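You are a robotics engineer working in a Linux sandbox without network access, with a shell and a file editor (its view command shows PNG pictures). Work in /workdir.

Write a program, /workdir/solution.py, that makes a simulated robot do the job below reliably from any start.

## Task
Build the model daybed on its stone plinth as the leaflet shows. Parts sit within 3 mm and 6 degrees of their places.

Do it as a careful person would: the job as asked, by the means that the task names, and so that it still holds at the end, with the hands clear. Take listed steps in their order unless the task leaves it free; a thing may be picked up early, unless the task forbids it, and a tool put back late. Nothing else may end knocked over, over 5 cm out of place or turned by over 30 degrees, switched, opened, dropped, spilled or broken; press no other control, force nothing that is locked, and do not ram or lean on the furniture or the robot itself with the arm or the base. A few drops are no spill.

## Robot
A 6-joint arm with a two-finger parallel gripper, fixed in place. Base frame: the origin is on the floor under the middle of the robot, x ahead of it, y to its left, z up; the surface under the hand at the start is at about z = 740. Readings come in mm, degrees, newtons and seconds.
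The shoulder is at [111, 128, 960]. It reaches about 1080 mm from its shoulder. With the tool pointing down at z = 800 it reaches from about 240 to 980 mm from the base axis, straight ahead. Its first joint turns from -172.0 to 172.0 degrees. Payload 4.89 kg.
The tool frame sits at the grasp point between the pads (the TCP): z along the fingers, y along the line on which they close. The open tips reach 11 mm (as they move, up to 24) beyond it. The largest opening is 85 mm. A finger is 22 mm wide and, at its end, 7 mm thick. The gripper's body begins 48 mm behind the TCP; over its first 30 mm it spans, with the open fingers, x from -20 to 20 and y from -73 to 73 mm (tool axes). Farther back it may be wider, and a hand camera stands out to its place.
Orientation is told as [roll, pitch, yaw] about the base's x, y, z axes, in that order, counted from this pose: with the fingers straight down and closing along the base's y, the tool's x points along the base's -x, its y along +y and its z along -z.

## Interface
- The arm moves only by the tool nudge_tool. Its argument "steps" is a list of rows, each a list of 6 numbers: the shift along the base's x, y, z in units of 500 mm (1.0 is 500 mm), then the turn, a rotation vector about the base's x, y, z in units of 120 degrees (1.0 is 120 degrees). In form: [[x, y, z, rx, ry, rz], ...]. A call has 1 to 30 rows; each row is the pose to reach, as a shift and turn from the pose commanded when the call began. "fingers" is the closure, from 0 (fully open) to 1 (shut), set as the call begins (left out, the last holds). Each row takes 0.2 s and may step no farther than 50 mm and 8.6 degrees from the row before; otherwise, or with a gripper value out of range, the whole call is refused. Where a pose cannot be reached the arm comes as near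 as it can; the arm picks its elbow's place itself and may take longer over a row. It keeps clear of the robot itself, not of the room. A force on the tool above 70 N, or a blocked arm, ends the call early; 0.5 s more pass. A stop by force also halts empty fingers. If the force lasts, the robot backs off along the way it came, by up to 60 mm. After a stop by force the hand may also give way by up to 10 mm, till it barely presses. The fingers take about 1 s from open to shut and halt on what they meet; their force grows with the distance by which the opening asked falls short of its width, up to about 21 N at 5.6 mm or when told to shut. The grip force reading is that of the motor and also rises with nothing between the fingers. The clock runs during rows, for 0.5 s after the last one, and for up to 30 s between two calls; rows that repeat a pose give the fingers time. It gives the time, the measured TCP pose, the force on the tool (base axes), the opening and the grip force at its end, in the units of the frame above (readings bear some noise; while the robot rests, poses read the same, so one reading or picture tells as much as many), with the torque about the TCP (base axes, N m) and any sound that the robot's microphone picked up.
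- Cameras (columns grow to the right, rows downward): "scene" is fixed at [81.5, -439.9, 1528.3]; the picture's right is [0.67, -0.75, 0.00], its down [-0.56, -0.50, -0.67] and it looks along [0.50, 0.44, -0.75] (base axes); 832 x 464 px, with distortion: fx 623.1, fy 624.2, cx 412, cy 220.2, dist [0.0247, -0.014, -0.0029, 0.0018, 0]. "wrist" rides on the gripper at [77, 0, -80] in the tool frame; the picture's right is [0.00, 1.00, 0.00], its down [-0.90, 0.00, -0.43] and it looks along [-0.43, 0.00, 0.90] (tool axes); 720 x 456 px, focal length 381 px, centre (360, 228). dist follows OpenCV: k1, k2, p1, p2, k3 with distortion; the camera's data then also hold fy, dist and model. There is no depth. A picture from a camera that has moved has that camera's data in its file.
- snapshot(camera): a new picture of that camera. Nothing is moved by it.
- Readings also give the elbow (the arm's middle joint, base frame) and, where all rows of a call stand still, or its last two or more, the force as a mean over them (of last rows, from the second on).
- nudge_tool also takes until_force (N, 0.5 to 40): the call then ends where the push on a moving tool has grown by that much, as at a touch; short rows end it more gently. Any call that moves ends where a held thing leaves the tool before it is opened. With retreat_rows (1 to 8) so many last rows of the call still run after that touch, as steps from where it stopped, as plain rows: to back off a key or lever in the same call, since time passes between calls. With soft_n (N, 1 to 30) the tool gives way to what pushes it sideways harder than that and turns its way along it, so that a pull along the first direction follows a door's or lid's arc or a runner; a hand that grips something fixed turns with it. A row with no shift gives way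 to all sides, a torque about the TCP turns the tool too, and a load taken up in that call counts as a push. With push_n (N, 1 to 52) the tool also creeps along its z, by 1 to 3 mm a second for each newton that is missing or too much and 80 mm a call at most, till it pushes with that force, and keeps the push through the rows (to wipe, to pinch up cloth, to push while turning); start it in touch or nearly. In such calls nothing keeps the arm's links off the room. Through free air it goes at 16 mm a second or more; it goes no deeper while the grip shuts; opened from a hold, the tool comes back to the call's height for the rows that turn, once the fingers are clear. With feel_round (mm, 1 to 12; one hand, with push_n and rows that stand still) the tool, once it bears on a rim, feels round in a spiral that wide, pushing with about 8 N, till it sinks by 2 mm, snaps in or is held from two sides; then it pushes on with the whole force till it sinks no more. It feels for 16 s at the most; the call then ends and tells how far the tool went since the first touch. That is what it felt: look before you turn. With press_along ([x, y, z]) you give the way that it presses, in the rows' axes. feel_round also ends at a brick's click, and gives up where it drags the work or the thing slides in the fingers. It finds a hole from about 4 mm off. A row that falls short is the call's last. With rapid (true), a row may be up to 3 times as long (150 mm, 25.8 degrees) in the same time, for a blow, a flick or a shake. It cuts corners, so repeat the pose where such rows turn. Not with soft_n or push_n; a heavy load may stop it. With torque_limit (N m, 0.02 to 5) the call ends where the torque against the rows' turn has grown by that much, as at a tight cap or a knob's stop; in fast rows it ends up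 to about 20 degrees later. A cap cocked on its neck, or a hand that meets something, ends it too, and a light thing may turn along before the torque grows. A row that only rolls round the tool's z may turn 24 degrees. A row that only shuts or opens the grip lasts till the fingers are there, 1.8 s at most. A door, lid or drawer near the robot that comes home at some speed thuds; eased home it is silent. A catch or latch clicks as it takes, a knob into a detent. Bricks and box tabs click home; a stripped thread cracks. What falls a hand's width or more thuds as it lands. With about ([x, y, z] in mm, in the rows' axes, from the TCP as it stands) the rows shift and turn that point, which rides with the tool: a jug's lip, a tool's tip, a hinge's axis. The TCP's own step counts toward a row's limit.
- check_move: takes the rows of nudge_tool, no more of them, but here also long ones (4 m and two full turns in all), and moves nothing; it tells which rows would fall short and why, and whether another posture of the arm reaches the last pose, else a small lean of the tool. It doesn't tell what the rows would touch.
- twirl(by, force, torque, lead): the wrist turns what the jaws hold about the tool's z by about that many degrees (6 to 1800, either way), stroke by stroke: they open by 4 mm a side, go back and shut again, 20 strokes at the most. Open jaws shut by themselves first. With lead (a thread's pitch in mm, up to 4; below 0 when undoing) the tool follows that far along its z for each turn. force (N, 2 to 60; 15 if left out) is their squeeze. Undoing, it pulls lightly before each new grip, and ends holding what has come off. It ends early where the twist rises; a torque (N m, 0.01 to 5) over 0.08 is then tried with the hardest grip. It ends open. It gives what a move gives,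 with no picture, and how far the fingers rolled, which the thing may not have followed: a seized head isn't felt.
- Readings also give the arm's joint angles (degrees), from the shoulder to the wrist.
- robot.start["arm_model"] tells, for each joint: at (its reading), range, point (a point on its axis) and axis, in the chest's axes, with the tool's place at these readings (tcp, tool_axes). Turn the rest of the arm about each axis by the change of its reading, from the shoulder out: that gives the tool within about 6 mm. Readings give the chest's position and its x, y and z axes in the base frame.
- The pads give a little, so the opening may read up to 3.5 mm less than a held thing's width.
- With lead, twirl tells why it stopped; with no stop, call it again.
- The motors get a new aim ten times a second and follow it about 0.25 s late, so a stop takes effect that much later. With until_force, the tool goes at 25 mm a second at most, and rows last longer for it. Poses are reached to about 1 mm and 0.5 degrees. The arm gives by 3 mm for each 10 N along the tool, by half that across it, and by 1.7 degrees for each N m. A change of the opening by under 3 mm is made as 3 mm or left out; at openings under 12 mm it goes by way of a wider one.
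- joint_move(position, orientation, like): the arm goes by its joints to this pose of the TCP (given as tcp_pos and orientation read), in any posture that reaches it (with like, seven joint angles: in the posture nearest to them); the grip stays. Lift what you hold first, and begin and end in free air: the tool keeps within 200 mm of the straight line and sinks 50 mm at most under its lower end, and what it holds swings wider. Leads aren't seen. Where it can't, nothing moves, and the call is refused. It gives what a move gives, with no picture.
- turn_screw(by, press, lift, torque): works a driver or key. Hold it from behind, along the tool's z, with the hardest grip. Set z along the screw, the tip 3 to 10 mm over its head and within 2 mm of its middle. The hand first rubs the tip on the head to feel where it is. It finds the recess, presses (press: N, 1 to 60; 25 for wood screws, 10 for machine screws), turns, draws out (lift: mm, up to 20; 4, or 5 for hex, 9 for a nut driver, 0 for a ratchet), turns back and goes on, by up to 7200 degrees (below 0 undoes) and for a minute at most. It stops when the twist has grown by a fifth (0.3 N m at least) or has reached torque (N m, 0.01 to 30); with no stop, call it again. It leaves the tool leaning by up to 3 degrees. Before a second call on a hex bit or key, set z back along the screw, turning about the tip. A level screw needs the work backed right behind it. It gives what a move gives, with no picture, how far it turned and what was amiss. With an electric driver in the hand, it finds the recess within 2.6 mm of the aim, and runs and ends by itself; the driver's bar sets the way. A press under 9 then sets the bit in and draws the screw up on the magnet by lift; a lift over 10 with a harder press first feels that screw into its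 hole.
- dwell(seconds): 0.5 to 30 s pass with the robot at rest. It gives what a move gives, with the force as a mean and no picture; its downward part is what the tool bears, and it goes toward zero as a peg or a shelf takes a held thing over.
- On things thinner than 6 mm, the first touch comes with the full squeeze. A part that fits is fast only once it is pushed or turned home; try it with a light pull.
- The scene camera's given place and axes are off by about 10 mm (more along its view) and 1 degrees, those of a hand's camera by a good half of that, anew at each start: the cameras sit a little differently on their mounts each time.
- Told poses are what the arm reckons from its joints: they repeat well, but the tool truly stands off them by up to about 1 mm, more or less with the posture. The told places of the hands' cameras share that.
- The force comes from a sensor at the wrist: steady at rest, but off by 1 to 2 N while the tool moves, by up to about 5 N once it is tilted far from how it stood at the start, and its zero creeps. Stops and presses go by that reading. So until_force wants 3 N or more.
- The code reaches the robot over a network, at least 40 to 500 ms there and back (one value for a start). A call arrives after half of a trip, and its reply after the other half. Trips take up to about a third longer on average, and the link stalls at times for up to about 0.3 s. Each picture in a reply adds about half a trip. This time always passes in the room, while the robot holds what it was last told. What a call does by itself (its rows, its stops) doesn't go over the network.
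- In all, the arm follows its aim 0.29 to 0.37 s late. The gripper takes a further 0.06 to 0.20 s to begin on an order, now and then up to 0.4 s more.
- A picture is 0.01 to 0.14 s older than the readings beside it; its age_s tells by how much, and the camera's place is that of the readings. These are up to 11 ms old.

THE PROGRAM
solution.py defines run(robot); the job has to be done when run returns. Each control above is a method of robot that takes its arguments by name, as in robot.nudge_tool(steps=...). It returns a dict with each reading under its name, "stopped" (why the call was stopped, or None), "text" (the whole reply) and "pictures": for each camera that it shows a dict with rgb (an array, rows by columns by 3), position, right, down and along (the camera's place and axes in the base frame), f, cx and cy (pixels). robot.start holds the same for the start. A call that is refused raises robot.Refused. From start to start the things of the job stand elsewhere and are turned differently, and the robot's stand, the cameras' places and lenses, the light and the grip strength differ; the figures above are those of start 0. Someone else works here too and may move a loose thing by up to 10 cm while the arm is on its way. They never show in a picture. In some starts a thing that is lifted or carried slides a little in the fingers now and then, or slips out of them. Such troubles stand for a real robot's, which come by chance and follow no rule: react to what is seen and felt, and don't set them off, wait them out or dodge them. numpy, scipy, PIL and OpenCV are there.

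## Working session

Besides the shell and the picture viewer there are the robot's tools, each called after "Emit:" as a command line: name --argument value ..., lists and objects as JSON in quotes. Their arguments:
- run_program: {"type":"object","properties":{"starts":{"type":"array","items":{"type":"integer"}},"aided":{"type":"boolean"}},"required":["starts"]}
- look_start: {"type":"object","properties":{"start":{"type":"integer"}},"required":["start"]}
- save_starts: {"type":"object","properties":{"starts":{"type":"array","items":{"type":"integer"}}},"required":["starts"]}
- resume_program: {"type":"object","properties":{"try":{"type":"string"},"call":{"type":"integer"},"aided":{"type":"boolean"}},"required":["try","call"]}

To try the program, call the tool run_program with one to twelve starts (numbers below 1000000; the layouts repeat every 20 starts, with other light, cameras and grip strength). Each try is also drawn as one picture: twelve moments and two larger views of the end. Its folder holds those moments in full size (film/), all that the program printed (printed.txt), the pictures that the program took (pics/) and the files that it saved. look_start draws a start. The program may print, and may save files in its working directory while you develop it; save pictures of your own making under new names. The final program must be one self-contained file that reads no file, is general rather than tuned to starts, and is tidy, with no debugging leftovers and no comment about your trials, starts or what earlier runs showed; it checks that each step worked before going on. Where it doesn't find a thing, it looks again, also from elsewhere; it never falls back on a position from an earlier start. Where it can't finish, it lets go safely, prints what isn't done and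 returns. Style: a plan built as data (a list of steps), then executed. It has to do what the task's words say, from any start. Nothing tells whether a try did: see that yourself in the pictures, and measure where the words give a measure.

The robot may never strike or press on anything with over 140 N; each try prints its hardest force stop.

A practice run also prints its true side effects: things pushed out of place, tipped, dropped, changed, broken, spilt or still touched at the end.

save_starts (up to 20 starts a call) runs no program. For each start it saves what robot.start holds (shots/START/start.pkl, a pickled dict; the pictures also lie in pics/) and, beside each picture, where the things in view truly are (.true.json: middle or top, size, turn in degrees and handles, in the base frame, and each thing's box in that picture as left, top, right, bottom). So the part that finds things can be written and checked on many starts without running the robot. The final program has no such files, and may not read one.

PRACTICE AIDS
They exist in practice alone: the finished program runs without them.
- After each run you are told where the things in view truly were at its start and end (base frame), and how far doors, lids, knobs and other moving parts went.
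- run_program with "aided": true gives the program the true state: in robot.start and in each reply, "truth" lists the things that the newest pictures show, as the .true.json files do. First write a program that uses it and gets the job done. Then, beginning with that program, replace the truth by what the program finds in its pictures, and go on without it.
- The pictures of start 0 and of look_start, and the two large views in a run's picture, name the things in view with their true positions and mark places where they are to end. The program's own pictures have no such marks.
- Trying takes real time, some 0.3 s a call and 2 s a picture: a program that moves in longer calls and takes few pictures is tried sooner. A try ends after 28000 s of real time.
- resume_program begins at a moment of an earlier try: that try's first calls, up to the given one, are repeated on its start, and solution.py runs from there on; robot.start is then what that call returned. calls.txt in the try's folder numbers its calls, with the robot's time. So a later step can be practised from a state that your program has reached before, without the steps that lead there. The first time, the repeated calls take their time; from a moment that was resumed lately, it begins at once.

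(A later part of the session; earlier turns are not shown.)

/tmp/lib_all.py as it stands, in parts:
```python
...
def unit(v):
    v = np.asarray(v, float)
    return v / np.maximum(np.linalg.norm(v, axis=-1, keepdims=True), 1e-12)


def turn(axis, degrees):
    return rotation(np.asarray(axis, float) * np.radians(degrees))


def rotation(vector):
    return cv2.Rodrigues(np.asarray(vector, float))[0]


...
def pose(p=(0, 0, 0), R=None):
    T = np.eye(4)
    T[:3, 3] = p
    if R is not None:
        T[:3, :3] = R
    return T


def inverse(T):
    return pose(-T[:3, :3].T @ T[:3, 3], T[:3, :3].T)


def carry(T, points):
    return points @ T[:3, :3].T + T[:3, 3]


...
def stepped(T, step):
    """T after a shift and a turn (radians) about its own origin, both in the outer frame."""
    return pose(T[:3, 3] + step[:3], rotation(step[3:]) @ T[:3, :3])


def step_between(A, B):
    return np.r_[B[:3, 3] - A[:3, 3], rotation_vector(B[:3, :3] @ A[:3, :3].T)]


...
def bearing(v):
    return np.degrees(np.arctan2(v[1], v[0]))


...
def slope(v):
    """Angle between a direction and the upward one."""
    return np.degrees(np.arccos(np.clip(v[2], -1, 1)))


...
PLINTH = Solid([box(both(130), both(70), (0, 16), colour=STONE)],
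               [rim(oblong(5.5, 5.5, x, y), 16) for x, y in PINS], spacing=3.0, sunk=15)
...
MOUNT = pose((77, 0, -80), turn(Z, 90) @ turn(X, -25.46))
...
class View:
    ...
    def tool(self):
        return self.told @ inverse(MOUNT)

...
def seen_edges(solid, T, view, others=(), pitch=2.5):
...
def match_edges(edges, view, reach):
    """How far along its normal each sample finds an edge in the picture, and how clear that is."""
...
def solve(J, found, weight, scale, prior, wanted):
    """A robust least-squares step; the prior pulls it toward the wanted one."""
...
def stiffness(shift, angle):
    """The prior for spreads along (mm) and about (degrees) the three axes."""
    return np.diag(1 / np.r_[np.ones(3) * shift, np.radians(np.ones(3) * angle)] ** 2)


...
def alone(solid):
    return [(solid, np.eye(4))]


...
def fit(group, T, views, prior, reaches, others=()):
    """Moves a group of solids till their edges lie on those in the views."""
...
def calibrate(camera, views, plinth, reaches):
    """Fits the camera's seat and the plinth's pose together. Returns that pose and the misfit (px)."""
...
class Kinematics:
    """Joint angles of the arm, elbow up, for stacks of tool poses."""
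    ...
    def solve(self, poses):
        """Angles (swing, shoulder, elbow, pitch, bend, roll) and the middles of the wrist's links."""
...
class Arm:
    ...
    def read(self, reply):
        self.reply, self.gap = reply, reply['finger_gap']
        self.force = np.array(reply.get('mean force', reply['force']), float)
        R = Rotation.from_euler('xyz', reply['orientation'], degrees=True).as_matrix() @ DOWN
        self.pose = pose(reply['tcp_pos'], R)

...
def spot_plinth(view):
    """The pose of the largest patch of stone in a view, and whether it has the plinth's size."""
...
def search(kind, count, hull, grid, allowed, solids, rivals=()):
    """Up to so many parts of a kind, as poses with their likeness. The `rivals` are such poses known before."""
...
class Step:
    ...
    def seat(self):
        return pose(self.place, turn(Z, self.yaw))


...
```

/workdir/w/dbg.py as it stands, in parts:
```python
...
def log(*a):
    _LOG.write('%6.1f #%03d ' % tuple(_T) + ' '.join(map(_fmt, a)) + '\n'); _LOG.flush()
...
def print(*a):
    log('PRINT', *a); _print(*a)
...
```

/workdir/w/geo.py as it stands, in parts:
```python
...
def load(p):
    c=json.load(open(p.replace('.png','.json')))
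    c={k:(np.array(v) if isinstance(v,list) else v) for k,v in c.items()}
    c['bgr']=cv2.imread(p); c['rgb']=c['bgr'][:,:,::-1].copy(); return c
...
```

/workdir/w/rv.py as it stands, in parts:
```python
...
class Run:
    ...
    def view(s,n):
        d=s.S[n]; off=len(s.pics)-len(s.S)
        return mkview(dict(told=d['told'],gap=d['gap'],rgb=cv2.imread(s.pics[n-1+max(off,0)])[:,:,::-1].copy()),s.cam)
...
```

View /workdir/w/a.png

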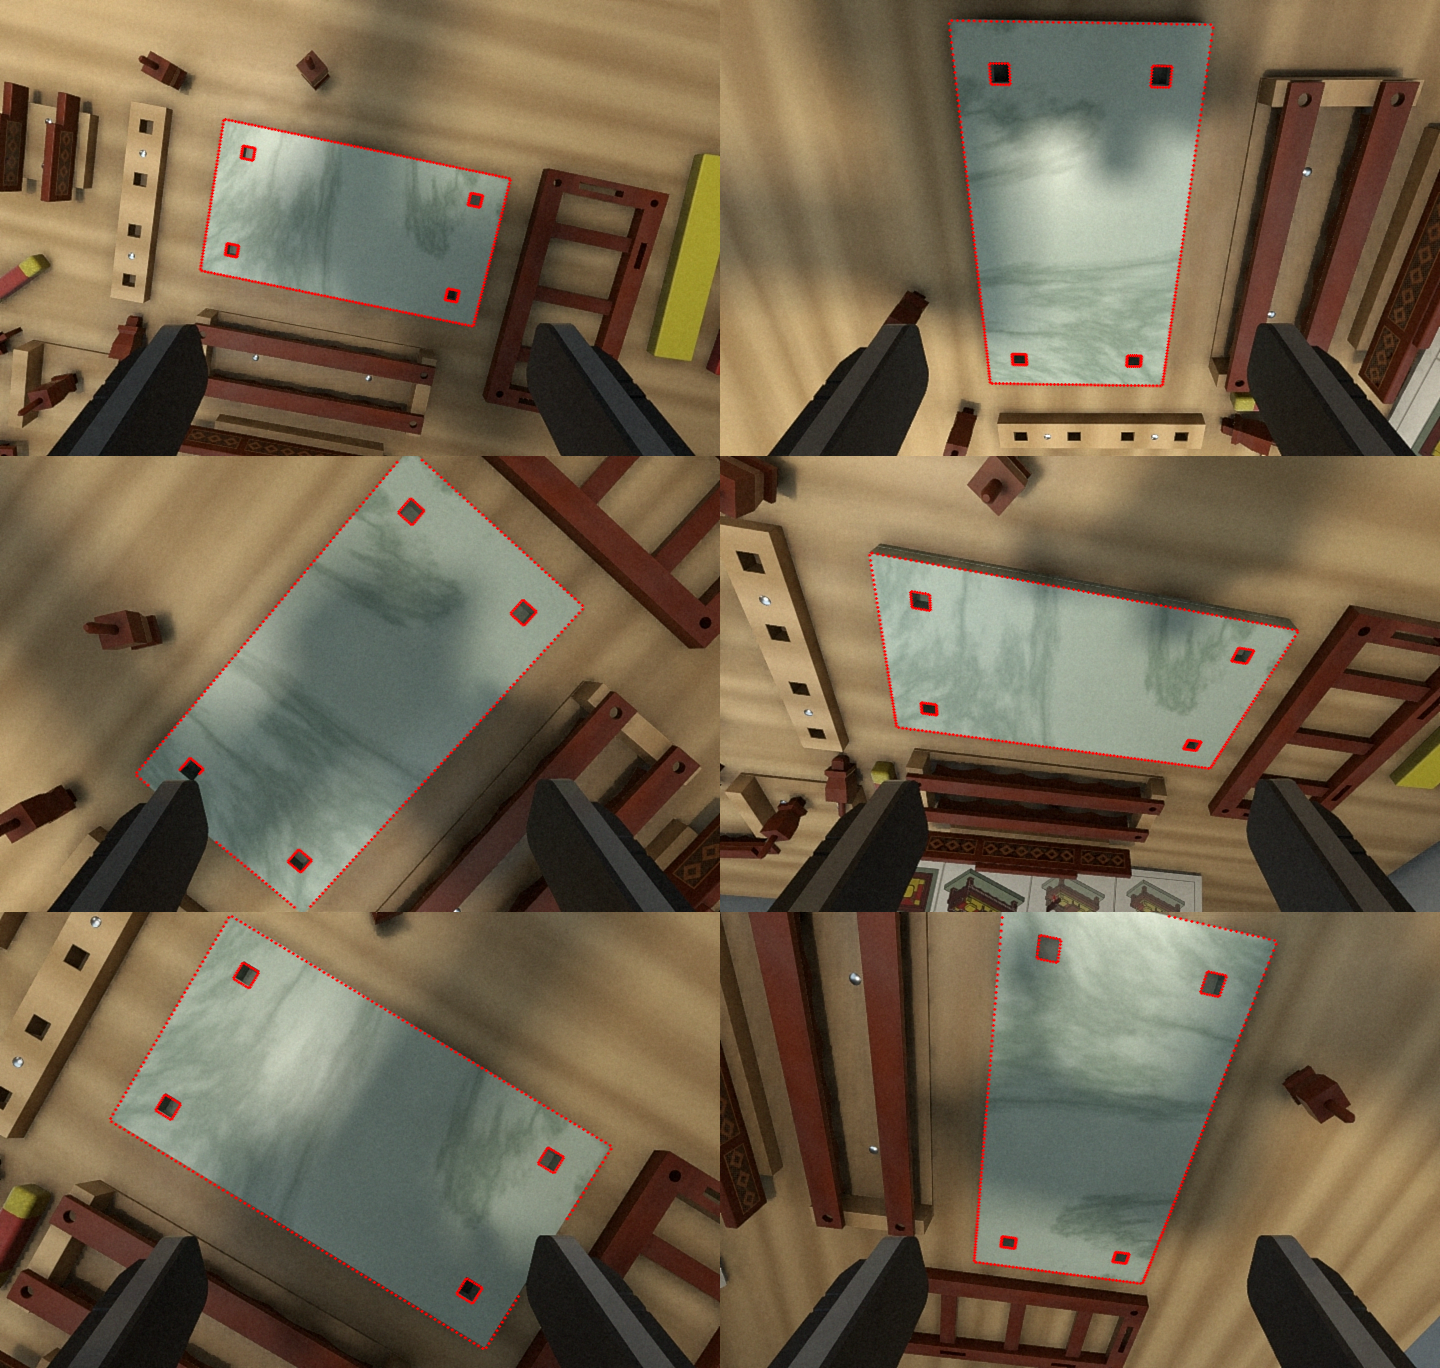

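```bash
cd /workdir && cat > w/t71.py <<'E'
exec(open('/workdir/w/rv.py').read().split("if __name__")[0])
import sys
from scipy.optimize import least_squares
for name,ns in (('063_start204',list(range(2,9))+list(range(10,17))),('061_start164',range(2,9))):
    R=Run(name); off=len(R.pics)-len(R.S)
    for n in ns:
        j=json.load(open(R.pics[n-1+off][:-3]+'json')); d=R.S[n]
        axes=np.array([j['right'],j['down'],j['along']]).T
        told=pose(j['position'],Rotation.from_matrix(axes).as_matrix())
        print(n,j['f'],j['age_s'],step_between(d['pose'],told@inverse(MOUNT))*(1,1,1,57.3,57.3,57.3))
    views=[R.view(n) for n in ns]; R.cam.seat=np.eye(4)
    P,_=spot_plinth(views[0]); P,m=calibrate(R.cam,views,P,(20,14,10,8,4,3,2,2)); print(m)
    # per view pose offsets
    for v in views:
        T=fit(alone(PLINTH),P,[v],stiffness(10,3),(3,2,2,2))
        e=seen_edges(PLINTH,T,v); f,w=match_edges(e,v,2)
        print('   ',step_between(P,T)*(1,1,1,57.3,57.3,57.3),'rms',np.sqrt(np.average(f**2,weights=w)).round(2))
E
python3 w/t71.py
```

```text
2 380.8 0.037 [ 0.86 -0.17 -1.85  0.01 -0.12 -0.08]
3 380.8 0.041 [ 0.6  -0.2  -1.85  0.01 -0.03 -0.07]
4 380.8 0.043 [ 0.99 -0.33 -2.05 -0.02 -0.07 -0.09]
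5 380.8 0.044 [ 1.09 -0.18 -1.7  -0.02 -0.01 -0.14]
6 380.8 0.033 [ 0.63 -0.03 -1.85  0.02 -0.19 -0.07]
7 380.8 0.043 [ 0.74 -0.07 -1.86  0.04 -0.01 -0.13]
8 380.8 0.046 [ 0.81 -0.32 -1.91  0.04 -0.02 -0.11]
10 380.8 0.027 [ 0.84 -0.41 -1.71  0.1  -0.14 -0.11]
11 380.8 0.034 [ 0.49 -0.48 -1.86 -0.   -0.13 -0.05]
12 380.8 0.047 [ 0.83 -0.21 -2.03 -0.03 -0.08 -0.07]
13 380.8 0.044 [ 1.07 -0.54 -1.84 -0.   -0.08 -0.13]
14 380.8 0.033 [ 0.78 -0.06 -1.75  0.06 -0.06 -0.08]
15 380.8 0.02 [ 1.05  0.   -1.95  0.06 -0.08 -0.11]
16 380.8 0.02 [ 0.83  0.03 -2.34  0.06 -0.06 -0.11]
0.7465014013278359
    [-0.    0.32 -0.44 -0.23  0.11 -0.09] rms 0.2
    [-0.09  0.84 -0.32 -0.02  0.07 -0.  ] rms 0.22
    [ 0.09  0.21  0.15 -0.23  0.24 -0.1 ] rms 0.16
    [-0.22 -0.16  0.53  0.13  0.07  0.12] rms 0.19
    [-0.87  0.01 -0.73 -0.35 -0.03 -0.1 ] rms 0.18
    [ 0.43 -0.23  0.02 -0.23 -0.04 -0.04] rms 0.22
    [-0.39 -0.06 -0.3   0.05 -0.23  0.1 ] rms 0.18
    [ 0.2   0.38 -0.53 -0.19  0.14 -0.1 ] rms 0.19
    [-0.1   0.75 -0.28 -0.07  0.07  0.  ] rms 0.24
    [ 0.24  0.03  0.18 -0.24  0.24 -0.09] rms 0.16
    [-0.08 -0.11  0.63  0.13  0.06  0.14] rms 0.18
    [-0.82 -0.05 -0.7  -0.35 -0.01 -0.11] rms 0.17
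    [ 0.52 -0.24  0.23 -0.23  0.01 -0.02] rms 0.21
    [-0.38 -0.07 -0.35  0.08 -0.17  0.09] rms 0.19
2 380.8 0.037 [ 0.92 -0.12 -1.45 -0.03 -0.06  0.02]
3 380.8 0.028 [ 0.61 -0.21 -1.45 -0.07  0.05  0.05]
4 380.8 0.029 [ 0.49 -0.26 -1.76 -0.06 -0.06  0.03]
5 380.8 0.047 [ 0.65  0.16 -1.28 -0.06  0.02 -0.02]
6 380.8 0.031 [ 0.87  0.23 -1.65  0.03 -0.02 -0.01]
7 380.8 0.025 [ 0.46  0.53 -1.26 -0.   -0.01 -0.02]
8 380.8 0.031 [ 0.47  0.21 -1.79  0.06  0.04  0.06]
0.23196427362197805
    [0.07 0.05 0.06 0.03 0.06 0.02] rms 0.2
    [0.03 0.08 0.02 0.07 0.14 0.  ] rms 0.27
    [-0.05 -0.04 -0.07  0.03  0.09  0.01] rms 0.15
    [-0.05 -0.08  0.07  0.06  0.01 -0.01] rms 0.22
    [ 0.02 -0.02  0.19  0.04 -0.    0.02] rms 0.17
    [ 0.01  0.08 -0.1  -0.02 -0.08 -0.03] rms 0.22
    [-0.06 -0.17 -0.12  0.06  0.01  0.01] rms 0.18
```

```bash
cd /workdir && cat > w/t72.py <<'E'
exec(open('/workdir/w/rv.py').read().split("if __name__")[0])
import sys
from scipy.optimize import least_squares
for name,ns in (('063_start204',list(range(2,9))),('061_start164',range(2,9)),('061_start161',range(2,9))):
    R=Run(name)
    views=[R.view(n) for n in ns]; R.cam.seat=np.eye(4)
    P,_=spot_plinth(views[0]); P,m=calibrate(R.cam,views,P,(20,14,10,8,4,3,2,2)); print(name,m)
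    obs=[]
    for v in views:
        T=fit(alone(PLINTH),P,[v],stiffness(10,3),(3,2,2,2))
        e=seen_edges(PLINTH,T,v); f,w=match_edges(e,v,2)
        obs.append((v,carry(inverse(T),e.points),e.uv+f[:,None]*e.normal,e.normal,w))
    S0=R.cam.seat.copy()
    def res(x,free):
        p=np.zeros(20); p[:12]=x[:12]; p[free]=x[12:]
        T=stepped(P,p[:6]*(1,1,1,.01,.01,.01)); S=S0@pose(p[6:9],rotation(p[9:12]*.01)); out=[]
        for v,pts,uv,nrm,w in obs:
            C=v.told@S; L=carry(inverse(C)@T,pts); q=L[:,:2]/L[:,2:]; r2=(q**2).sum(1,keepdims=True)
            q=q*(1+.01*p[15]*r2)*v.f*(1+.01*p[12])*(1,1+.01*p[16])+v.centre+p[13:15]
            out.append(((q-uv)*nrm).sum(1)*np.sqrt(w))
        return np.concatenate(out)
    W=sum(o[4].sum() for o in obs)
    for free in ([],[12],[13,14],[15],[16],[12,13,14],[12,13,14,15,16]):
        r=least_squares(res,np.zeros(12+len(free)),args=(free,),loss='soft_l1',f_scale=.5)
        x=r.x; T=stepped(P,x[:6]*(1,1,1,.01,.01,.01)); S=S0@pose(x[6:9],rotation(x[9:12]*.01))
        print(free,'rms %.2f'%np.sqrt((r.fun**2).sum()/W),x[12:],T[:3,3],'yaw %.2f tilt %.2f'%(bearing(T[:3,0]),slope(T[:3,2])),step_between(np.eye(4),S)*(1,1,1,57,57,57))
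E
python3 w/t72.py
```

```text
063_start204 0.7023068677054511
[] rms 0.65 [] [578.17  96.85 740.5 ] yaw 87.61 tilt 0.47 [-0.08 -0.03 16.06  0.63 -0.67  1.22]
[12] rms 0.64 [-0.72] [578.16  96.87 740.63] yaw 87.64 tilt 0.50 [-0.16  0.01 17.66  0.65 -0.65  1.19]
[13, 14] rms 0.61 [2.03 3.08] [578.11  96.88 740.44] yaw 87.66 tilt 0.50 [ 0.14  0.33 15.94  0.29 -0.45  1.18]
[15] rms 0.65 [0.34] [578.16  96.86 740.49] yaw 87.61 tilt 0.48 [-0.09 -0.01 15.84  0.64 -0.66  1.22]
[16] rms 0.65 [-0.06] [578.18  96.85 740.49] yaw 87.62 tilt 0.48 [-0.1   0.   16.12  0.64 -0.66  1.21]
[12, 13, 14] rms 0.61 [-0.39  2.04  2.72] [578.11  96.88 740.52] yaw 87.66 tilt 0.51 [ 0.14  0.33 16.83  0.34 -0.44  1.17]
[12, 13, 14, 15, 16] rms 0.61 [-0.39  2.04  2.76 -0.02 -0.06] [578.11  96.88 740.51] yaw 87.67 tilt 0.52 [ 0.13  0.38 16.9   0.35 -0.44  1.17]
061_start164 0.23196427362197805
[] rms 0.23 [] [575.99  96.13 739.67] yaw 88.89 tilt 0.07 [-4.56  2.27 -0.84  0.15  0.2   0.31]
[12] rms 0.23 [-0.12] [575.99  96.13 739.69] yaw 88.89 tilt 0.08 [-4.56  2.29 -0.55  0.15  0.2   0.31]
[13, 14] rms 0.23 [0.15 0.51] [575.98  96.13 739.66] yaw 88.88 tilt 0.07 [-4.52  2.31 -0.86  0.09  0.21  0.32]
[15] rms 0.23 [0.18] [575.99  96.13 739.67] yaw 88.89 tilt 0.08 [-4.56  2.28 -0.95  0.15  0.2   0.31]
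[16] rms 0.23 [-0.02] [575.99  96.13 739.66] yaw 88.89 tilt 0.08 [-4.57  2.31 -0.81  0.15  0.2   0.31]
[12, 13, 14] rms 0.23 [-0.06  0.15  0.46] [575.98  96.13 739.67] yaw 88.88 tilt 0.07 [-4.52  2.32 -0.73  0.1   0.21  0.32]
[12, 13, 14, 15, 16] rms 0.23 [-0.05  0.16  0.45  0.11 -0.03] [575.98  96.13 739.66] yaw 88.88 tilt 0.08 [-4.52  2.36 -0.77  0.11  0.21  0.32]
061_start161 0.30548421758706035
[] rms 0.31 [] [595.48 138.92 739.73] yaw 25.83 tilt 0.06 [ 5.26 -5.26 -7.98  0.2  -0.02 -0.45]
[12] rms 0.31 [0.17] [595.48 138.92 739.68] yaw 25.83 tilt 0.06 [ 5.25 -5.3  -8.39  0.19 -0.02 -0.46]
[13, 14] rms 0.31 [-0.53 -0.41] [595.47 138.93 739.75] yaw 25.80 tilt 0.05 [ 5.22 -5.33 -7.99  0.24 -0.09 -0.42]
[15] rms 0.31 [-0.18] [595.48 138.92 739.72] yaw 25.83 tilt 0.06 [ 5.25 -5.29 -7.88  0.2  -0.02 -0.45]
[16] rms 0.31 [0.02] [595.48 138.92 739.72] yaw 25.83 tilt 0.06 [ 5.25 -5.29 -8.    0.2  -0.02 -0.45]
[12, 13, 14] rms 0.31 [ 0.15 -0.53 -0.35] [595.47 138.93 739.71] yaw 25.80 tilt 0.05 [ 5.21 -5.35 -8.35  0.23 -0.09 -0.42]
[12, 13, 14, 15, 16] rms 0.31 [ 0.13 -0.52 -0.38 -0.09  0.02] [595.47 138.93 739.71] yaw 25.80 tilt 0.06 [ 5.21 -5.38 -8.26  0.23 -0.08 -0.42]
```

Emit:
save_starts --starts '[204,164,161]'

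```text
shots/204: start.pkl, pics/000_scene.true.json, pics/000_wrist.true.json
shots/164: start.pkl, pics/000_scene.true.json, pics/000_wrist.true.json
shots/161: start.pkl, pics/000_scene.true.json, pics/000_wrist.true.json
```

```bash
cd /workdir && python3 - <<'E'
import pickle,numpy as np,json,glob
for s in (204,164):
    d=pickle.load(open(f'shots/{s}/start.pkl','rb'))
    print({k:v for k,v in d.items() if k not in('pictures','text')})
    for k,p in d['pictures'].items(): print(k,{a:b for a,b in p.items() if a!='rgb'})
    j=json.load(open(glob.glob(f'shots/{s}/pics/*wrist.true.json')[0])); print(str(j)[:600])
E
```

```text
{'stopped': None, 't': 0.0, 'tcp_pos': [337.4, -279.3, 1084.9], 'orientation': [-0.2, -0.5, -0.1], 'force': [0.0, 0.0, 0.0], 'wrist_torque': [0.0, 0.0, 0.0], 'finger_gap': 85.0, 'gripper_force': 0.1, 'joint angles': [-65.4, -16.7, 0.0, 112.6, 96.3, 89.6, -65.2], 'elbow': [16.0, 114.1, 1367.1], 'chest position': [0.1, 0.0, 960.1], 'chest axes': [[1.0, 0.0004, 0.0], [-0.0004, 1.0, 0.0], [0.0, 0.0, 1.0]], 'arm_model': {'at': [-65.36, -16.67, 0.0, 112.65, 96.35, 89.64, -65.22], 'range': [[-170.0, 170.0], [-95.0, 112.0], [0.0, 0.0], [2.0, 164.0], [-66.0, 273.0], [-170.0, 170.0], [-175.0, 175.0]], 'point': [[60.0, 0.0, 0.0], [185.4, 57.5, 0.0], [185.4, 57.5, 0.0], [15.5, 113.7, 407.1], [178.1, -240.7, 366.3], [293.5, -187.7, 366.3], [336.0, -278.9, 266.9]], 'axis': [[0.0, 0.0, 1.0], [0.909, 0.4168, 0.0], [0.0, 0.0, 0.0], [0.909, 0.4168, 0.0], [-0.909, -0.4168, 0.0], [-0.4168, 0.909, -0.0064], [0.0085, -0.0032, -1.0]], 'slides': [False, False, False, False, False, False, False], 'tcp': [337.2, -279.4, 124.9], 'tool_axes': [[-1.0, 0.0025, -0.0085], [0.0025, 1.0, -0.0032], [0.0085, -0.0032, -1.0]]}}
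scene {'position': array([ 320.7, -611.9, 1511.2]), 'right': array([ 0.8354, -0.5497,  0.    ]), 'down': array([-0.4223, -0.6418, -0.6401]), 'along': array([ 0.3519,  0.5347, -0.7683]), 'f': 479.3, 'cx': 412.0, 'cy': 220.2, 'fy': 480.1, 'dist': array([ 0.0247, -0.014 , -0.0029,  0.0018,  0.    ]), 'model': 'radial', 'age_s': 0.015}
wrist {'position': array([ 260.6, -279. , 1162.5]), 'right': array([ 0.0036,  1.    , -0.0034]), 'down': array([ 0.8985, -0.0017,  0.439 ]), 'along': array([ 0.439 , -0.0046, -0.8985]), 'f': 380.8, 'cx': 360.0, 'cy': 228.0, 'age_s': 0.041}
{'time_s': 0.0, 'things': [{'name': 'stone plinth', 'centre': [576.0, 97.0, 748.0], 'size': [260.0, 140.0, 16.0], 'yaw': -91.0, 'tilt': 0, 'foot_top_z': [740.0, 756.0], 'box': [547, 261, 720, 360]}, {'name': 'model leg', 'centre': [475.0, -84.0, 770.0], 'size': [18.0, 18.0, 61.0], 'yaw': -109.0, 'tilt': 0, 'foot_top_z': [740.0, 801.0], 'box': [519, 236, 552, 268]}, {'name': 'model leg', 'centre': [452.0, 41.0, 770.0], 'size': [18.0, 18.0, 61.0], 'yaw': -37.0, 'tilt': 0, 'foot_top_z': [740.0, 801.0], 'box': [630, 216, 676, 249]}, {'name': 'model leg', 'centre': [781.0, -151.0, 773.0], 'size': [
{'stopped': None, 't': 0.0, 'tcp_pos': [514.5, 254.7, 1076.8], 'orientation': [0.0, 0.0, 0.0], 'force': [0.0, 0.0, 0.0], 'wrist_torque': [0.0, 0.0, 0.0], 'finger_gap': 85.2, 'gripper_force': 0.1, 'joint angles': [14.4, 2.3, 0.0, 97.4, 99.7, 90.0, 14.4], 'elbow': [74.9, 10.9, 1384.8], 'chest position': [-0.0, -0.0, 960.0], 'chest axes': [[1.0, 0.0, 0.0], [0.0, 1.0, 0.0], [0.0, 0.0, 1.0]], 'arm_model': {'at': [14.4, 2.26, 0.0, 97.44, 99.74, 90.03, 14.4], 'range': [[-170.0, 170.0], [-95.0, 112.0], [0.0, 0.0], [2.0, 164.0], [-66.0, 273.0], [-170.0, 170.0], [-175.0, 175.0]], 'point': [[60.0, 0.0, 0.0], [25.7, 133.7, 0.0], [25.7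, 133.7, 0.0], [74.5, 11.0, 424.7], [448.8, 107.0, 358.6], [417.2, 230.0, 358.6], [514.2, 254.9, 258.7]], 'axis': [[0.0, 0.0, 1.0], [-0.2486, 0.9686, 0.0], [0.0, 0.0, 0.0], [-0.2486, 0.9686, 0.0], [0.2486, -0.9686, 0.0], [-0.9686, -0.2486, -0.0007], [0.0008, -0.0004, -1.0]], 'slides': [False, False, False, False, False, False, False], 'tcp': [514.3, 254.8, 116.6], 'tool_axes': [[-1.0, 0.0, -0.0008], [0.0, 1.0, -0.0004], [0.0008, -0.0004, -1.0]]}}
scene {'position': array([ 382.6, -580.7, 1570.1]), 'right': array([ 0.9238, -0.3829,  0.    ]), 'down': array([-0.31  , -0.7481, -0.5867]), 'along': array([ 0.2246,  0.542 , -0.8098]), 'f': 489.7, 'cx': 412.0, 'cy': 220.2, 'fy': 490.6, 'dist': array([ 0.0247, -0.014 , -0.0029,  0.0018,  0.    ]), 'model': 'radial', 'age_s': 0.045}
wrist {'position': array([ 437.8,  254.9, 1155.1]), 'right': array([-3.e-04,  1.e+00, -6.e-04]), 'down': array([9.023e-01, 5.000e-04, 4.309e-01]), 'along': array([ 4.309e-01, -5.000e-04, -9.023e-01]), 'f': 380.8, 'cx': 360.0, 'cy': 228.0, 'age_s': 0.028}
{'time_s': 0.0, 'things': [{'name': 'stone plinth', 'centre': [576.0, 96.0, 748.0], 'size': [260.0, 140.0, 16.0], 'yaw': -91.0, 'tilt': 0, 'foot_top_z': [740.0, 756.0], 'box': [82, 115, 338, 242]}, {'name': 'model leg', 'centre': [475.0, -84.0, 770.0], 'size': [18.0, 18.0, 61.0], 'yaw': -109.0, 'tilt': 0, 'foot_top_z': [740.0, 801.0], 'box': [0, 76, 37, 104]}, {'name': 'model leg', 'centre': [452.0, 41.0, 770.0], 'size': [18.0, 18.0, 61.0], 'yaw': -37.0, 'tilt': 0, 'foot_top_z': [740.0, 801.0], 'box': [112, 48, 156, 79]}, {'name': 'model leg', 'centre': [781.0, -151.0, 773.0], 'size': [18.0, 1
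```

```bash
cd /workdir && cat > w/t73.py <<'E'
exec(open('/workdir/w/rv.py').read().split("if __name__")[0])
import sys
from scipy.optimize import least_squares
def joints(kin,T):
    q,links,_=kin.solve(T[None]); sw,sh,el=np.radians(q[0,:3]); centre,second,third=links[0]
    out=np.array([np.cos(sw),np.sin(sw),0]); side=np.cross(Z,out)
    elbow=kin.base+kin.upper*(np.sin(sh)*out+np.cos(sh)*Z)
    return [(kin.base,Z),(kin.base,side),(elbow,side),(second,side),(centre,unit(centre-second)),(centre,T[:3,2])]
def bent(kin,T,d):
    for (p,a),x in list(zip(joints(kin,T),d))[::-1]:
        T=pose(p)@pose(R=rotation(a*np.radians(x)))@pose(-p)@T
    return T
if __name__=='__main__':
  for name,ns in (('063_start204',list(range(2,9))),('061_start164',range(2,9)),('061_start161',range(2,9))):
    R=Run(name); kin=Kinematics(pickle.load(open('/workdir/shots/%s/start.pkl'%name[-3:],'rb')))
    views=[R.view(n) for n in ns]; R.cam.seat=np.eye(4)
    P,_=spot_plinth(views[0]); P,m=calibrate(R.cam,views,P,(20,14,10,8,4,3,2,2)); print(name,m)
    obs=[]
    for v in views:
        T=fit(alone(PLINTH),P,[v],stiffness(10,3),(3,2,2,2))
        e=seen_edges(PLINTH,T,v); f,w=match_edges(e,v,2)
        obs.append((v,carry(inverse(T),e.points),e.uv+f[:,None]*e.normal,e.normal,w))
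    print(np.array([kin.solve(v.tool[None])[0][0] for v in views]).round())
    S0=R.cam.seat.copy()
    def res(x,free):
        p=np.zeros(20); p[:12]=x[:12]; p[free]=x[12:]
        T=stepped(P,p[:6]*(1,1,1,.01,.01,.01)); S=S0@pose(p[6:9],rotation(p[9:12]*.01)); out=[]
        for v,pts,uv,nrm,w in obs:
            C=bent(kin,v.tool,p[12:18])@MOUNT@S; L=carry(inverse(C)@T,pts); q=L[:,:2]/L[:,2:]*v.f+v.centre
            out.append(((q-uv)*nrm).sum(1)*np.sqrt(w))
        return np.concatenate(out)
    W=sum(o[4].sum() for o in obs)
    for free in ([],[13],[14],[15],[16],[13,14,15,16]):
        r=least_squares(res,np.zeros(12+len(free)),args=(free,),loss='soft_l1',f_scale=.5)
        x=r.x; T=stepped(P,x[:6]*(1,1,1,.01,.01,.01)); S=S0@pose(x[6:9],rotation(x[9:12]*.01))
        print(free,'rms %.2f'%np.sqrt((r.fun**2).sum()/W),x[12:],T[:3,3],'yaw %.2f tilt %.2f'%(bearing(T[:3,0]),slope(T[:3,2])),step_between(np.eye(4),S)*(1,1,1,57,57,57))
E
python3 w/t73.py
```

```text
063_start204 0.7023068677054511
[[  -1.   15.   88.   87.   93.  -11.]
 [   0.   13.  110.  123.   89.   91.]
 [ -11.   20.  101.  105.   77.   37.]
 [  -9.   -6.  136.  144.   85.  -18.]
 [   3.   28.   90.   97.  100.  -25.]
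 [ -11.   12.  111.  122.   86. -111.]
 [   6.   11.  121.  144.  107. -125.]]
[] rms 0.65 [] [578.17  96.85 740.5 ] yaw 87.61 tilt 0.47 [-0.08 -0.03 16.06  0.63 -0.67  1.22]
[13] rms 0.65 [0.17] [577.55  96.89 739.24] yaw 87.64 tilt 0.40 [-0.11  0.03 15.87  0.63 -0.66  1.18]
[14] rms 0.59 [0.17] [576.33  96.98 739.45] yaw 87.82 tilt 0.36 [-0.22  0.02 15.95  0.62 -0.64  1.01]
[15] rms 0.55 [0.29] [576.15  97.02 740.6 ] yaw 87.82 tilt 0.39 [-0.14 -0.22 15.57  0.51 -0.65  1.01]
[16] rms 0.38 [-0.39] [578.06  94.05 740.17] yaw 88.15 tilt 0.22 [-0.72  0.08 16.43  0.66 -0.51  0.72]
[13, 14, 15, 16] rms 0.22 [ 0.2  -0.16  0.36 -0.38] [576.49  94.21 739.63] yaw 88.23 tilt 0.01 [-0.65 -0.4  15.89  0.48 -0.51  0.64]
061_start164 0.23196427362197805
[[  -2.   14.   91.   87.   94.  -11.]
 [   0.   12.  111.  123.   89.   90.]
 [ -11.   19.  103.  105.   78.   37.]
 [ -10.   -7.  137.  144.   85.  -19.]
 [   3.   27.   91.   97.  100.  -25.]
 [ -11.   11.  112.  122.   86. -111.]
 [   6.   11.  122.  144.  107. -125.]]
[] rms 0.23 [] [575.99  96.13 739.67] yaw 88.89 tilt 0.07 [-4.56  2.27 -0.84  0.15  0.2   0.31]
[13] rms 0.23 [-0.02] [576.05  96.13 739.79] yaw 88.89 tilt 0.08 [-4.56  2.27 -0.83  0.15  0.2   0.31]
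[14] rms 0.23 [-0.01] [576.09  96.12 739.73] yaw 88.88 tilt 0.08 [-4.56  2.29 -0.84  0.15  0.2   0.32]
[15] rms 0.23 [0.01] [575.93  96.14 739.67] yaw 88.90 tilt 0.07 [-4.56  2.25 -0.85  0.14  0.2   0.31]
[16] rms 0.23 [0.01] [576.    96.22 739.68] yaw 88.88 tilt 0.06 [-4.55  2.28 -0.86  0.15  0.19  0.32]
[13, 14, 15, 16] rms 0.22 [ 0.15 -0.1   0.09  0.  ] [575.91  96.15 739.17] yaw 88.87 tilt 0.08 [-4.51  2.24 -1.08  0.12  0.19  0.33]
061_start161 0.30548421758706035
[[   2.   19.   83.   85.   93.  -11.]
 [   4.   16.  105.  122.   90.   91.]
 [  -7.   23.   96.  103.   77.   38.]
 [  -4.   -1.  132.  145.   86.  -16.]
 [   6.   31.   85.   95.  100.  -25.]
 [  -7.   16.  107.  121.   86. -110.]
 [  10.   15.  117.  143.  107. -125.]]
[] rms 0.31 [] [595.48 138.92 739.73] yaw 25.83 tilt 0.06 [ 5.26 -5.26 -7.98  0.2  -0.02 -0.45]
[13] rms 0.31 [0.12] [595.02 138.92 738.78] yaw 25.80 tilt 0.17 [ 5.28 -5.13 -8.14  0.22 -0.03 -0.43]
[14] rms 0.31 [0.03] [595.12 138.92 739.55] yaw 25.81 tilt 0.09 [ 5.28 -5.19 -8.03  0.21 -0.03 -0.43]
[15] rms 0.31 [0.01] [595.39 138.92 739.74] yaw 25.82 tilt 0.07 [ 5.27 -5.27 -8.    0.2  -0.03 -0.45]
[16] rms 0.31 [-0.] [595.48 138.89 739.72] yaw 25.84 tilt 0.06 [ 5.24 -5.26 -7.98  0.2  -0.02 -0.46]
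[13, 14, 15, 16] rms 0.30 [-0.15  0.16 -0.13  0.02] [595.31 139.08 739.94] yaw 25.79 tilt 0.06 [ 5.29 -5.   -7.8   0.27 -0.03 -0.42]
```

```bash
cd /workdir && cat > w/t74.py <<'E'
exec(open('/workdir/w/rv.py').read().split("if __name__")[0])
import re
D={}
for d in sorted(glob.glob('/workdir/runs/*_start*')):
    s=int(d.split('start')[1]); f=d+'/pics/000_wrist.json'
    if not os.path.exists(f) or s in D and D[s][1]: continue
    j=json.load(open(f)); axes=np.array([j['right'],j['down'],j['along']]).T
    T=pose(j['position'],Rotation.from_matrix(axes).as_matrix())@inverse(MOUNT)
    if slope(-T[:3,2])>3: continue
    m=None
    if os.path.exists(d+'/log.txt'):
        m=re.search(r'misfit (\S+)',open(d+'/log.txt').read()); m=m and float(m[1])
    D[s]=(round(slope(-T[:3,2]),2),m)
print(len(D)); print(sorted([(v[0],v[1] or 0,k) for k,v in D.items()])[::-1][:40])
E
python3 w/t74.py
```

```text
161
[(np.float64(0.61), 0.7, 204), (np.float64(0.44), 0.39, 168), (np.float64(0.29), 0.36, 176), (np.float64(0.26), 0.28, 38), (np.float64(0.26), 0.26, 28), (np.float64(0.24), 0.24, 128), (np.float64(0.21), 0.28, 26), (np.float64(0.21), 0.22, 35), (np.float64(0.21), 0, 209), (np.float64(0.2), 0.28, 112), (np.float64(0.19), 0.25, 77), (np.float64(0.17), 0.27, 73), (np.float64(0.17), 0.25, 12), (np.float64(0.17), 0.22, 137), (np.float64(0.17), 0, 203), (np.float64(0.17), 0, 7), (np.float64(0.16), 0.22, 100), (np.float64(0.16), 0.22, 60), (np.float64(0.16), 0.21, 199), (np.float64(0.16), 0.21, 147), (np.float64(0.15), 0.27, 115), (np.float64(0.15), 0.23, 165), (np.float64(0.14), 0.25, 187), (np.float64(0.14), 0.25, 110), (np.float64(0.14), 0.24, 44), (np.float64(0.13), 0.32, 54), (np.float64(0.13), 0.3, 149), (np.float64(0.13), 0.25, 150), (np.float64(0.13), 0.22, 191), (np.float64(0.12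), 0.29, 133), (np.float64(0.12), 0.26, 146), (np.float64(0.12), 0.26, 8), (np.float64(0.12), 0.25, 125), (np.float64(0.12), 0.24, 155), (np.float64(0.12), 0.19, 196), (np.float64(0.11), 0.3, 107), (np.float64(0.11), 0.25, 167), (np.float64(0.11), 0.24, 151), (np.float64(0.11), 0.24, 131), (np.float64(0.11), 0.24, 117)]
```

```bash
cd /workdir && cat > w/t75.py <<'E'
exec(open('/workdir/w/t73.py').read().split("if __name__")[0])
kin=Kinematics(pickle.load(open('/workdir/shots/204/start.pkl','rb')))
def find(s): return [os.path.basename(d) for d in sorted(glob.glob('/workdir/runs/*_start%d'%s)) if os.path.exists(d+'/state.pkl') and os.path.getsize(d+'/state.pkl')>3000 and 'misfit' in open(d+'/log.txt').read()][-1]
for s in (204,168,176,128,164,161):
    name=find(s); R=Run(name)
    import re
    last=int(re.search(r'#(\d+) plinth',open(R.dir+'/log.txt').read())[1])
    views=[R.view(n) for n in range(last-6,last+1)]; R.cam.seat=np.eye(4)
    P,_=spot_plinth(views[0]); P,m=calibrate(R.cam,views,P,(20,14,10,8,4,3,2,2)); print(name,m)
    j=json.load(open(R.dir+'/pics/000_wrist.json')); T0=pose(j['position'],Rotation.from_matrix(np.array([j['right'],j['down'],j['along']]).T).as_matrix())@inverse(MOUNT)
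    print('  start lean',np.degrees(np.cross(T0[:3,2],-Z))@turn(Z,kin.solve(T0[None])[0][0,0]))
    obs=[]
    for v in views:
        T=fit(alone(PLINTH),P,[v],stiffness(10,3),(3,2,2,2))
        e=seen_edges(PLINTH,T,v); f,w=match_edges(e,v,2)
        obs.append((v,carry(inverse(T),e.points),e.uv+f[:,None]*e.normal,e.normal,w))
    S0=R.cam.seat.copy()
    def mA(T,d):
        J=joints(kin,T); return pose(T[:3,3],rotation(np.radians(d[0]*J[4][1]+d[1]*J[3][1]))@T[:3,:3])
    def mB(T,d):
        return pose(T[:3,3],rotation(np.radians(turn(Z,kin.solve(T[None])[0][0,0])[:,:len(d)]@d))@T[:3,:3])
    def mC(T,d):
        return pose(T[:3,3],rotation(np.radians(turn(Z,bearing(T[:3,3]))[:,:2]@d))@T[:3,:3])
    def mD(T,d): return bent(kin,T,[0,0,0,d[1],d[0],0])
    def res(x,model):
        T=stepped(P,x[:6]*(1,1,1,.01,.01,.01)); S=S0@pose(x[6:9],rotation(x[9:12]*.01)); out=[]
        for v,pts,uv,nrm,w in obs:
            C=model(v.tool,x[12:])@MOUNT@S; L=carry(inverse(C)@T,pts); q=L[:,:2]/L[:,2:]*v.f+v.centre
            out.append(((q-uv)*nrm).sum(1)*np.sqrt(w))
        return np.concatenate(out)
    W=sum(o[4].sum() for o in obs)
    for model,k in ((lambda T,d:T,0),(mA,2),(mB,2),(mB,3),(mC,2),(mD,2)):
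        r=least_squares(res,np.zeros(12+k),args=(model,),loss='soft_l1',f_scale=.5)
        x=r.x; T=stepped(P,x[:6]*(1,1,1,.01,.01,.01)); S=S0@pose(x[6:9],rotation(x[9:12]*.01))
        print('  ',model.__name__,'rms %.2f'%np.sqrt((r.fun**2).sum()/W),x[12:],T[:3,3],'yaw %.2f tilt %.2f'%(bearing(T[:3,0]),slope(T[:3,2])),step_between(np.eye(4),S)*(1,1,1,57,57,57))
E
python3 w/t75.py
```

```text
Traceback (most recent call last):
  File "/workdir/w/t75.py", line 1, in <module>
    exec(open('/workdir/w/t73.py').read().split("if __name__")[0])
    ~~~~^^^^^^^^^^^^^^^^^^^^^^^^^^^^^^^^^^^^^^^^^^^^^^^^^^^^^^^^^^
  File "<string>", line 1
    exec(open('/workdir/w/rv.py').read().split("
                                               ^
SyntaxError: unterminated string literal (detected at line 1)
```

```bash
cd /workdir && sed -i "1s/.*/exec(open('\/workdir\/w\/t73.py').read().rsplit('if __name__',1)[0])/" w/t75.py && python3 w/t75.py
```

```text
063_start204 0.7023068677054511
  start lean [-0.44  0.42  0.  ]
   <lambda> rms 0.65 [] [578.17  96.85 740.5 ] yaw 87.61 tilt 0.47 [-0.08 -0.03 16.06  0.63 -0.67  1.22]
   mA rms 0.31 [-0.64  0.38] [577.    94.97 740.24] yaw 88.34 tilt 0.22 [-1.37 -0.86 16.4   0.44 -0.37  0.58]
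   mB rms 0.34 [-0.71  0.36] [577.08  94.78 740.29] yaw 88.46 tilt 0.34 [-1.46 -0.74 16.37  0.45 -0.35  0.41]
   mB rms 0.31 [-0.61  0.35  0.24] [577.21  95.02 740.31] yaw 89.04 tilt 0.29 [-1.49 -0.52 16.31  0.49 -0.35  0.06]
   mC rms 0.45 [-0.55  0.59] [576.75  94.91 740.24] yaw 88.23 tilt 0.31 [-1.6  -1.12 16.44  0.4  -0.33  0.66]
   mD rms 0.23 [-0.36  0.24] [576.39  94.34 740.14] yaw 88.21 tilt 0.12 [-0.65 -0.38 16.19  0.51 -0.52  0.65]
048_start168 0.3899064338506393
  start lean [ 0.42 -0.12  0.  ]
   <lambda> rms 0.39 [] [524.44 136.92 739.21] yaw 130.19 tilt 0.22 [ 5.7  -7.77 -8.17 -0.43  0.17  0.15]
   mA rms 0.30 [0.4  0.02] [524.45 138.16 739.48] yaw 129.66 tilt 0.27 [ 6.8  -7.22 -8.41 -0.34 -0.06  0.62]
   mB rms 0.31 [0.43 0.03] [524.42 138.23 739.53] yaw 129.62 tilt 0.34 [ 6.83 -7.22 -8.45 -0.34 -0.06  0.69]
   mB rms 0.31 [ 0.41  0.02 -0.06] [524.48 138.2  739.51] yaw 129.49 tilt 0.33 [ 6.83 -7.18 -8.44 -0.33 -0.06  0.76]
   mC rms 0.32 [ 0.44 -0.13] [524.58 138.37 739.39] yaw 129.71 tilt 0.33 [ 7.   -7.16 -8.32 -0.33 -0.09  0.59]
   mD rms 0.30 [0.21 0.02] [524.35 138.47 739.54] yaw 129.81 tilt 0.17 [ 6.26 -7.31 -8.54 -0.36  0.05  0.49]
050_start176 0.3634084744839864
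  start lean [-0.28  0.06  0.  ]
   <lambda> rms 0.36 [] [572.12 164.14 740.72] yaw 87.39 tilt 0.26 [ 0.03  2.42 -5.28 -0.45 -0.61  0.94]
   mA rms 0.25 [-0.39 -0.09] [572.53 163.03 740.5 ] yaw 87.79 tilt 0.18 [-1.05  2.5  -5.04 -0.42 -0.38  0.61]
   mB rms 0.27 [-0.43 -0.1 ] [572.57 162.94 740.49] yaw 87.87 tilt 0.26 [-1.11  2.54 -5.03 -0.42 -0.36  0.49]
   mB rms 0.27 [-0.42 -0.1   0.02] [572.58 162.96 740.49] yaw 87.91 tilt 0.26 [-1.11  2.55 -5.04 -0.42 -0.37  0.47]
   mC rms 0.30 [-0.47  0.03] [572.53 162.8  740.64] yaw 87.91 tilt 0.30 [-1.37  2.42 -5.16 -0.45 -0.32  0.46]
   mD rms 0.23 [-0.22 -0.05] [572.63 162.62 740.5 ] yaw 87.66 tilt 0.12 [-0.45  2.39 -4.95 -0.44 -0.5   0.7 ]
033_start128 0.23997740648283575
  start lean [-0.22  0.1   0.  ]
   <lambda> rms 0.24 [] [525.83 137.22 739.61] yaw 129.28 tilt 0.21 [ 0.14 -2.39 -3.19  0.03 -0.21  0.64]
   mA rms 0.21 [-0.13  0.13] [525.46 136.82 739.6 ] yaw 129.60 tilt 0.05 [-0.25 -2.85 -3.13 -0.06 -0.13  0.34]
   mB rms 0.21 [-0.16  0.13] [525.46 136.73 739.59] yaw 129.65 tilt 0.07 [-0.33 -2.88 -3.11 -0.07 -0.11  0.28]
   mB rms 0.21 [-0.16  0.13  0.01] [525.45 136.74 739.59] yaw 129.68 tilt 0.06 [-0.33 -2.89 -3.12 -0.07 -0.11  0.26]
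   mC rms 0.22 [-0.08  0.15] [525.44 136.86 739.55] yaw 129.47 tilt 0.06 [-0.12 -2.81 -3.09 -0.05 -0.16  0.46]
   mD rms 0.19 [-0.09  0.11] [525.05 136.6  739.57] yaw 129.63 tilt 0.07 [-0.15 -2.81 -3.23 -0.07 -0.15  0.3 ]
061_start164 0.23196427362197805
  start lean [0.05 0.06 0.  ]
   <lambda> rms 0.23 [] [575.99  96.13 739.67] yaw 88.89 tilt 0.07 [-4.56  2.27 -0.84  0.15  0.2   0.31]
   mA rms 0.23 [0.01 0.04] [575.87  96.16 739.67] yaw 88.89 tilt 0.06 [-4.52  2.17 -0.85  0.13  0.19  0.31]
   mB rms 0.23 [-0.01  0.04] [575.87  96.09 739.66] yaw 88.91 tilt 0.08 [-4.57  2.17 -0.83  0.13  0.2   0.29]
   mB rms 0.23 [-0.02  0.04 -0.01] [575.87  96.09 739.66] yaw 88.90 tilt 0.08 [-4.57  2.17 -0.83  0.12  0.2   0.3 ]
   mC rms 0.23 [-0.02  0.06] [575.82  96.04 739.63] yaw 88.90 tilt 0.09 [-4.6   2.12 -0.81  0.12  0.2   0.3 ]
   mD rms 0.23 [0.01 0.01] [575.92  96.23 739.68] yaw 88.88 tilt 0.06 [-4.54  2.26 -0.87  0.14  0.19  0.32]
061_start161 0.30548421758706035
  start lean [ 0.   -0.02  0.  ]
   <lambda> rms 0.31 [] [595.48 138.92 739.73] yaw 25.83 tilt 0.06 [ 5.26 -5.26 -7.98  0.2  -0.02 -0.45]
   mA rms 0.31 [0.05 0.02] [595.41 139.1  739.77] yaw 25.72 tilt 0.11 [ 5.52 -5.28 -8.01  0.19 -0.08 -0.35]
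   mB rms 0.31 [0.08 0.03] [595.39 139.19 739.78] yaw 25.65 tilt 0.14 [ 5.66 -5.27 -8.03  0.2  -0.1  -0.28]
   mB rms 0.29 [ 0.1  -0.01  0.13] [595.5  139.23 739.73] yaw 25.87 tilt 0.13 [ 5.62 -5.28 -7.97  0.2  -0.1  -0.39]
   mC rms 0.30 [ 0.12 -0.05] [595.53 139.35 739.78] yaw 25.62 tilt 0.15 [ 5.77 -5.15 -8.03  0.22 -0.12 -0.26]
   mD rms 0.31 [-0.    0.01] [595.39 138.9  739.73] yaw 25.83 tilt 0.07 [ 5.26 -5.27 -8.    0.2  -0.02 -0.45]
```

```bash
cd /workdir && cat src/a_head.py | sed -n 1,99p; grep -n "calibrate\|\.told\|camera\.seat" src/*.py w/dev.py w/res.py w/chaos.py w/c1.py
```

```text
"""Builds the model daybed on its plinth, step by step as the leaflet shows.

Every part has a solid model. The hand camera is calibrated on the plinth, the parts are found by
fitting their models to pictures, and each grip and path is checked against what stands around.
Lengths are in mm, angles in degrees, and a pose is a 4 x 4 matrix.
"""
import copy
import functools
import itertools
import operator
from collections import Counter
from dataclasses import dataclass, replace

import cv2
import numpy as np
from scipy import ndimage
from scipy.spatial import ConvexHull
from scipy.spatial.transform import Rotation

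TABLE = 740.0
X, Y, Z = np.eye(3)
DOWN = np.diag([-1.0, 1.0, -1.0])


# ---------------------------------------------------------------- poses

def unit(v):
    v = np.asarray(v, float)
    return v / np.maximum(np.linalg.norm(v, axis=-1, keepdims=True), 1e-12)


def turn(axis, degrees):
    return rotation(np.asarray(axis, float) * np.radians(degrees))


def rotation(vector):
    return cv2.Rodrigues(np.asarray(vector, float))[0]


def rotation_vector(R):
    return Rotation.from_matrix(R).as_rotvec()


def pose(p=(0, 0, 0), R=None):
    T = np.eye(4)
    T[:3, 3] = p
    if R is not None:
        T[:3, :3] = R
    return T


def inverse(T):
    return pose(-T[:3, :3].T @ T[:3, 3], T[:3, :3].T)


def carry(T, points):
    return points @ T[:3, :3].T + T[:3, 3]


def shifted(T, by):
    return pose(T[:3, 3] + by, T[:3, :3])


def stepped(T, step):
    """T after a shift and a turn (radians) about its own origin, both in the outer frame."""
    return pose(T[:3, 3] + step[:3], rotation(step[3:]) @ T[:3, :3])


def step_between(A, B):
    return np.r_[B[:3, 3] - A[:3, 3], rotation_vector(B[:3, :3] @ A[:3, :3].T)]


def apart(A, B):
    """Distance and angle between two poses."""
    cosine = (np.trace(B[:3, :3] @ A[:3, :3].T) - 1) / 2
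    return np.linalg.norm(B[:3, 3] - A[:3, 3]), np.degrees(np.arccos(np.clip(cosine, -1, 1)))


def bearing(v):
    return np.degrees(np.arctan2(v[1], v[0]))


def heading(degrees):
    return np.array([np.cos(np.radians(degrees)), np.sin(np.radians(degrees)), 0.0])


def levelled(T):
    return pose(T[:3, 3], turn(Z, bearing(T[:3, 0])))


def wrapped(degrees):
    return (degrees + 180) % 360 - 180


def slope(v):
    """Angle between a direction and the upward one."""
    return np.degrees(np.arccos(np.clip(v[2], -1, 1)))


src/a_head.py:3:Every part has a solid model. The hand camera is calibrated on the plinth, the parts are found by
src/d_vision.py:87:        self.told = pose(picture['position'], Rotation.from_matrix(axes).as_matrix())
src/d_vision.py:104:        return self.told @ self.camera.seat
src/d_vision.py:108:        return self.told @ inverse(MOUNT)
src/d_vision.py:314:def calibrate(camera, views, plinth, reaches):
src/d_vision.py:329:        camera.seat = camera.seat @ pose(step[6:9], rotation(step[9:]))
src/e_arm.py:140:        view.told = shifted(view.told, -(bias + np.mean(self.biases[-25:], axis=0)) / 2)
src/i_plan.py:52:# Looks at the plinth that calibrate the camera: turn from its bearing, elevation, distance.
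src/j_eyes.py:85:        """Finds the plinth where the scene camera is aimed, and calibrates the hand camera on it."""
src/j_eyes.py:94:        self.arm.camera.seat = np.eye(4)
src/j_eyes.py:95:        plinth, misfit = calibrate(self.arm.camera, views, plinth, (20, 14, 10, 8, 4, 3, 2, 2))
src/j_eyes.py:96:        log('plinth', plinth[:3, 3], bearing(plinth[:3, 0]), 'misfit', misfit, 'seat', self.arm.camera.seat[:3, 3])  #DBG
src/j_eyes.py:103:        camera, seat = self.arm.camera, self.arm.camera.seat
src/j_eyes.py:104:        plinth, misfit = calibrate(camera, self.gauge_views + views, self.room.plinth, FINE)
src/j_eyes.py:105:        log('refined', step_between(seat, camera.seat) * (1, 1, 1, 57, 57, 57), step_between(self.room.plinth, plinth) * (1, 1, 1, 57, 57, 57), misfit)  #DBG
src/j_eyes.py:110:            camera.seat = seat
w/dev.py:47:    P,r=calibrate(cam,D['cal'],P,(14,10,8,4,3,2,2))
w/dev.py:66:    P,e=calibrate(cam,V,P,(20,14,10,8,4,3,2,2)); D['P']=P; D['err']=e
w/res.py:11:    b=Builder(robot); _B.append(b); room=b.room; b.arm.camera.seat=d['seat']; b.arm.camera.tint=d['tint']; b.eyes.surveys=1
```

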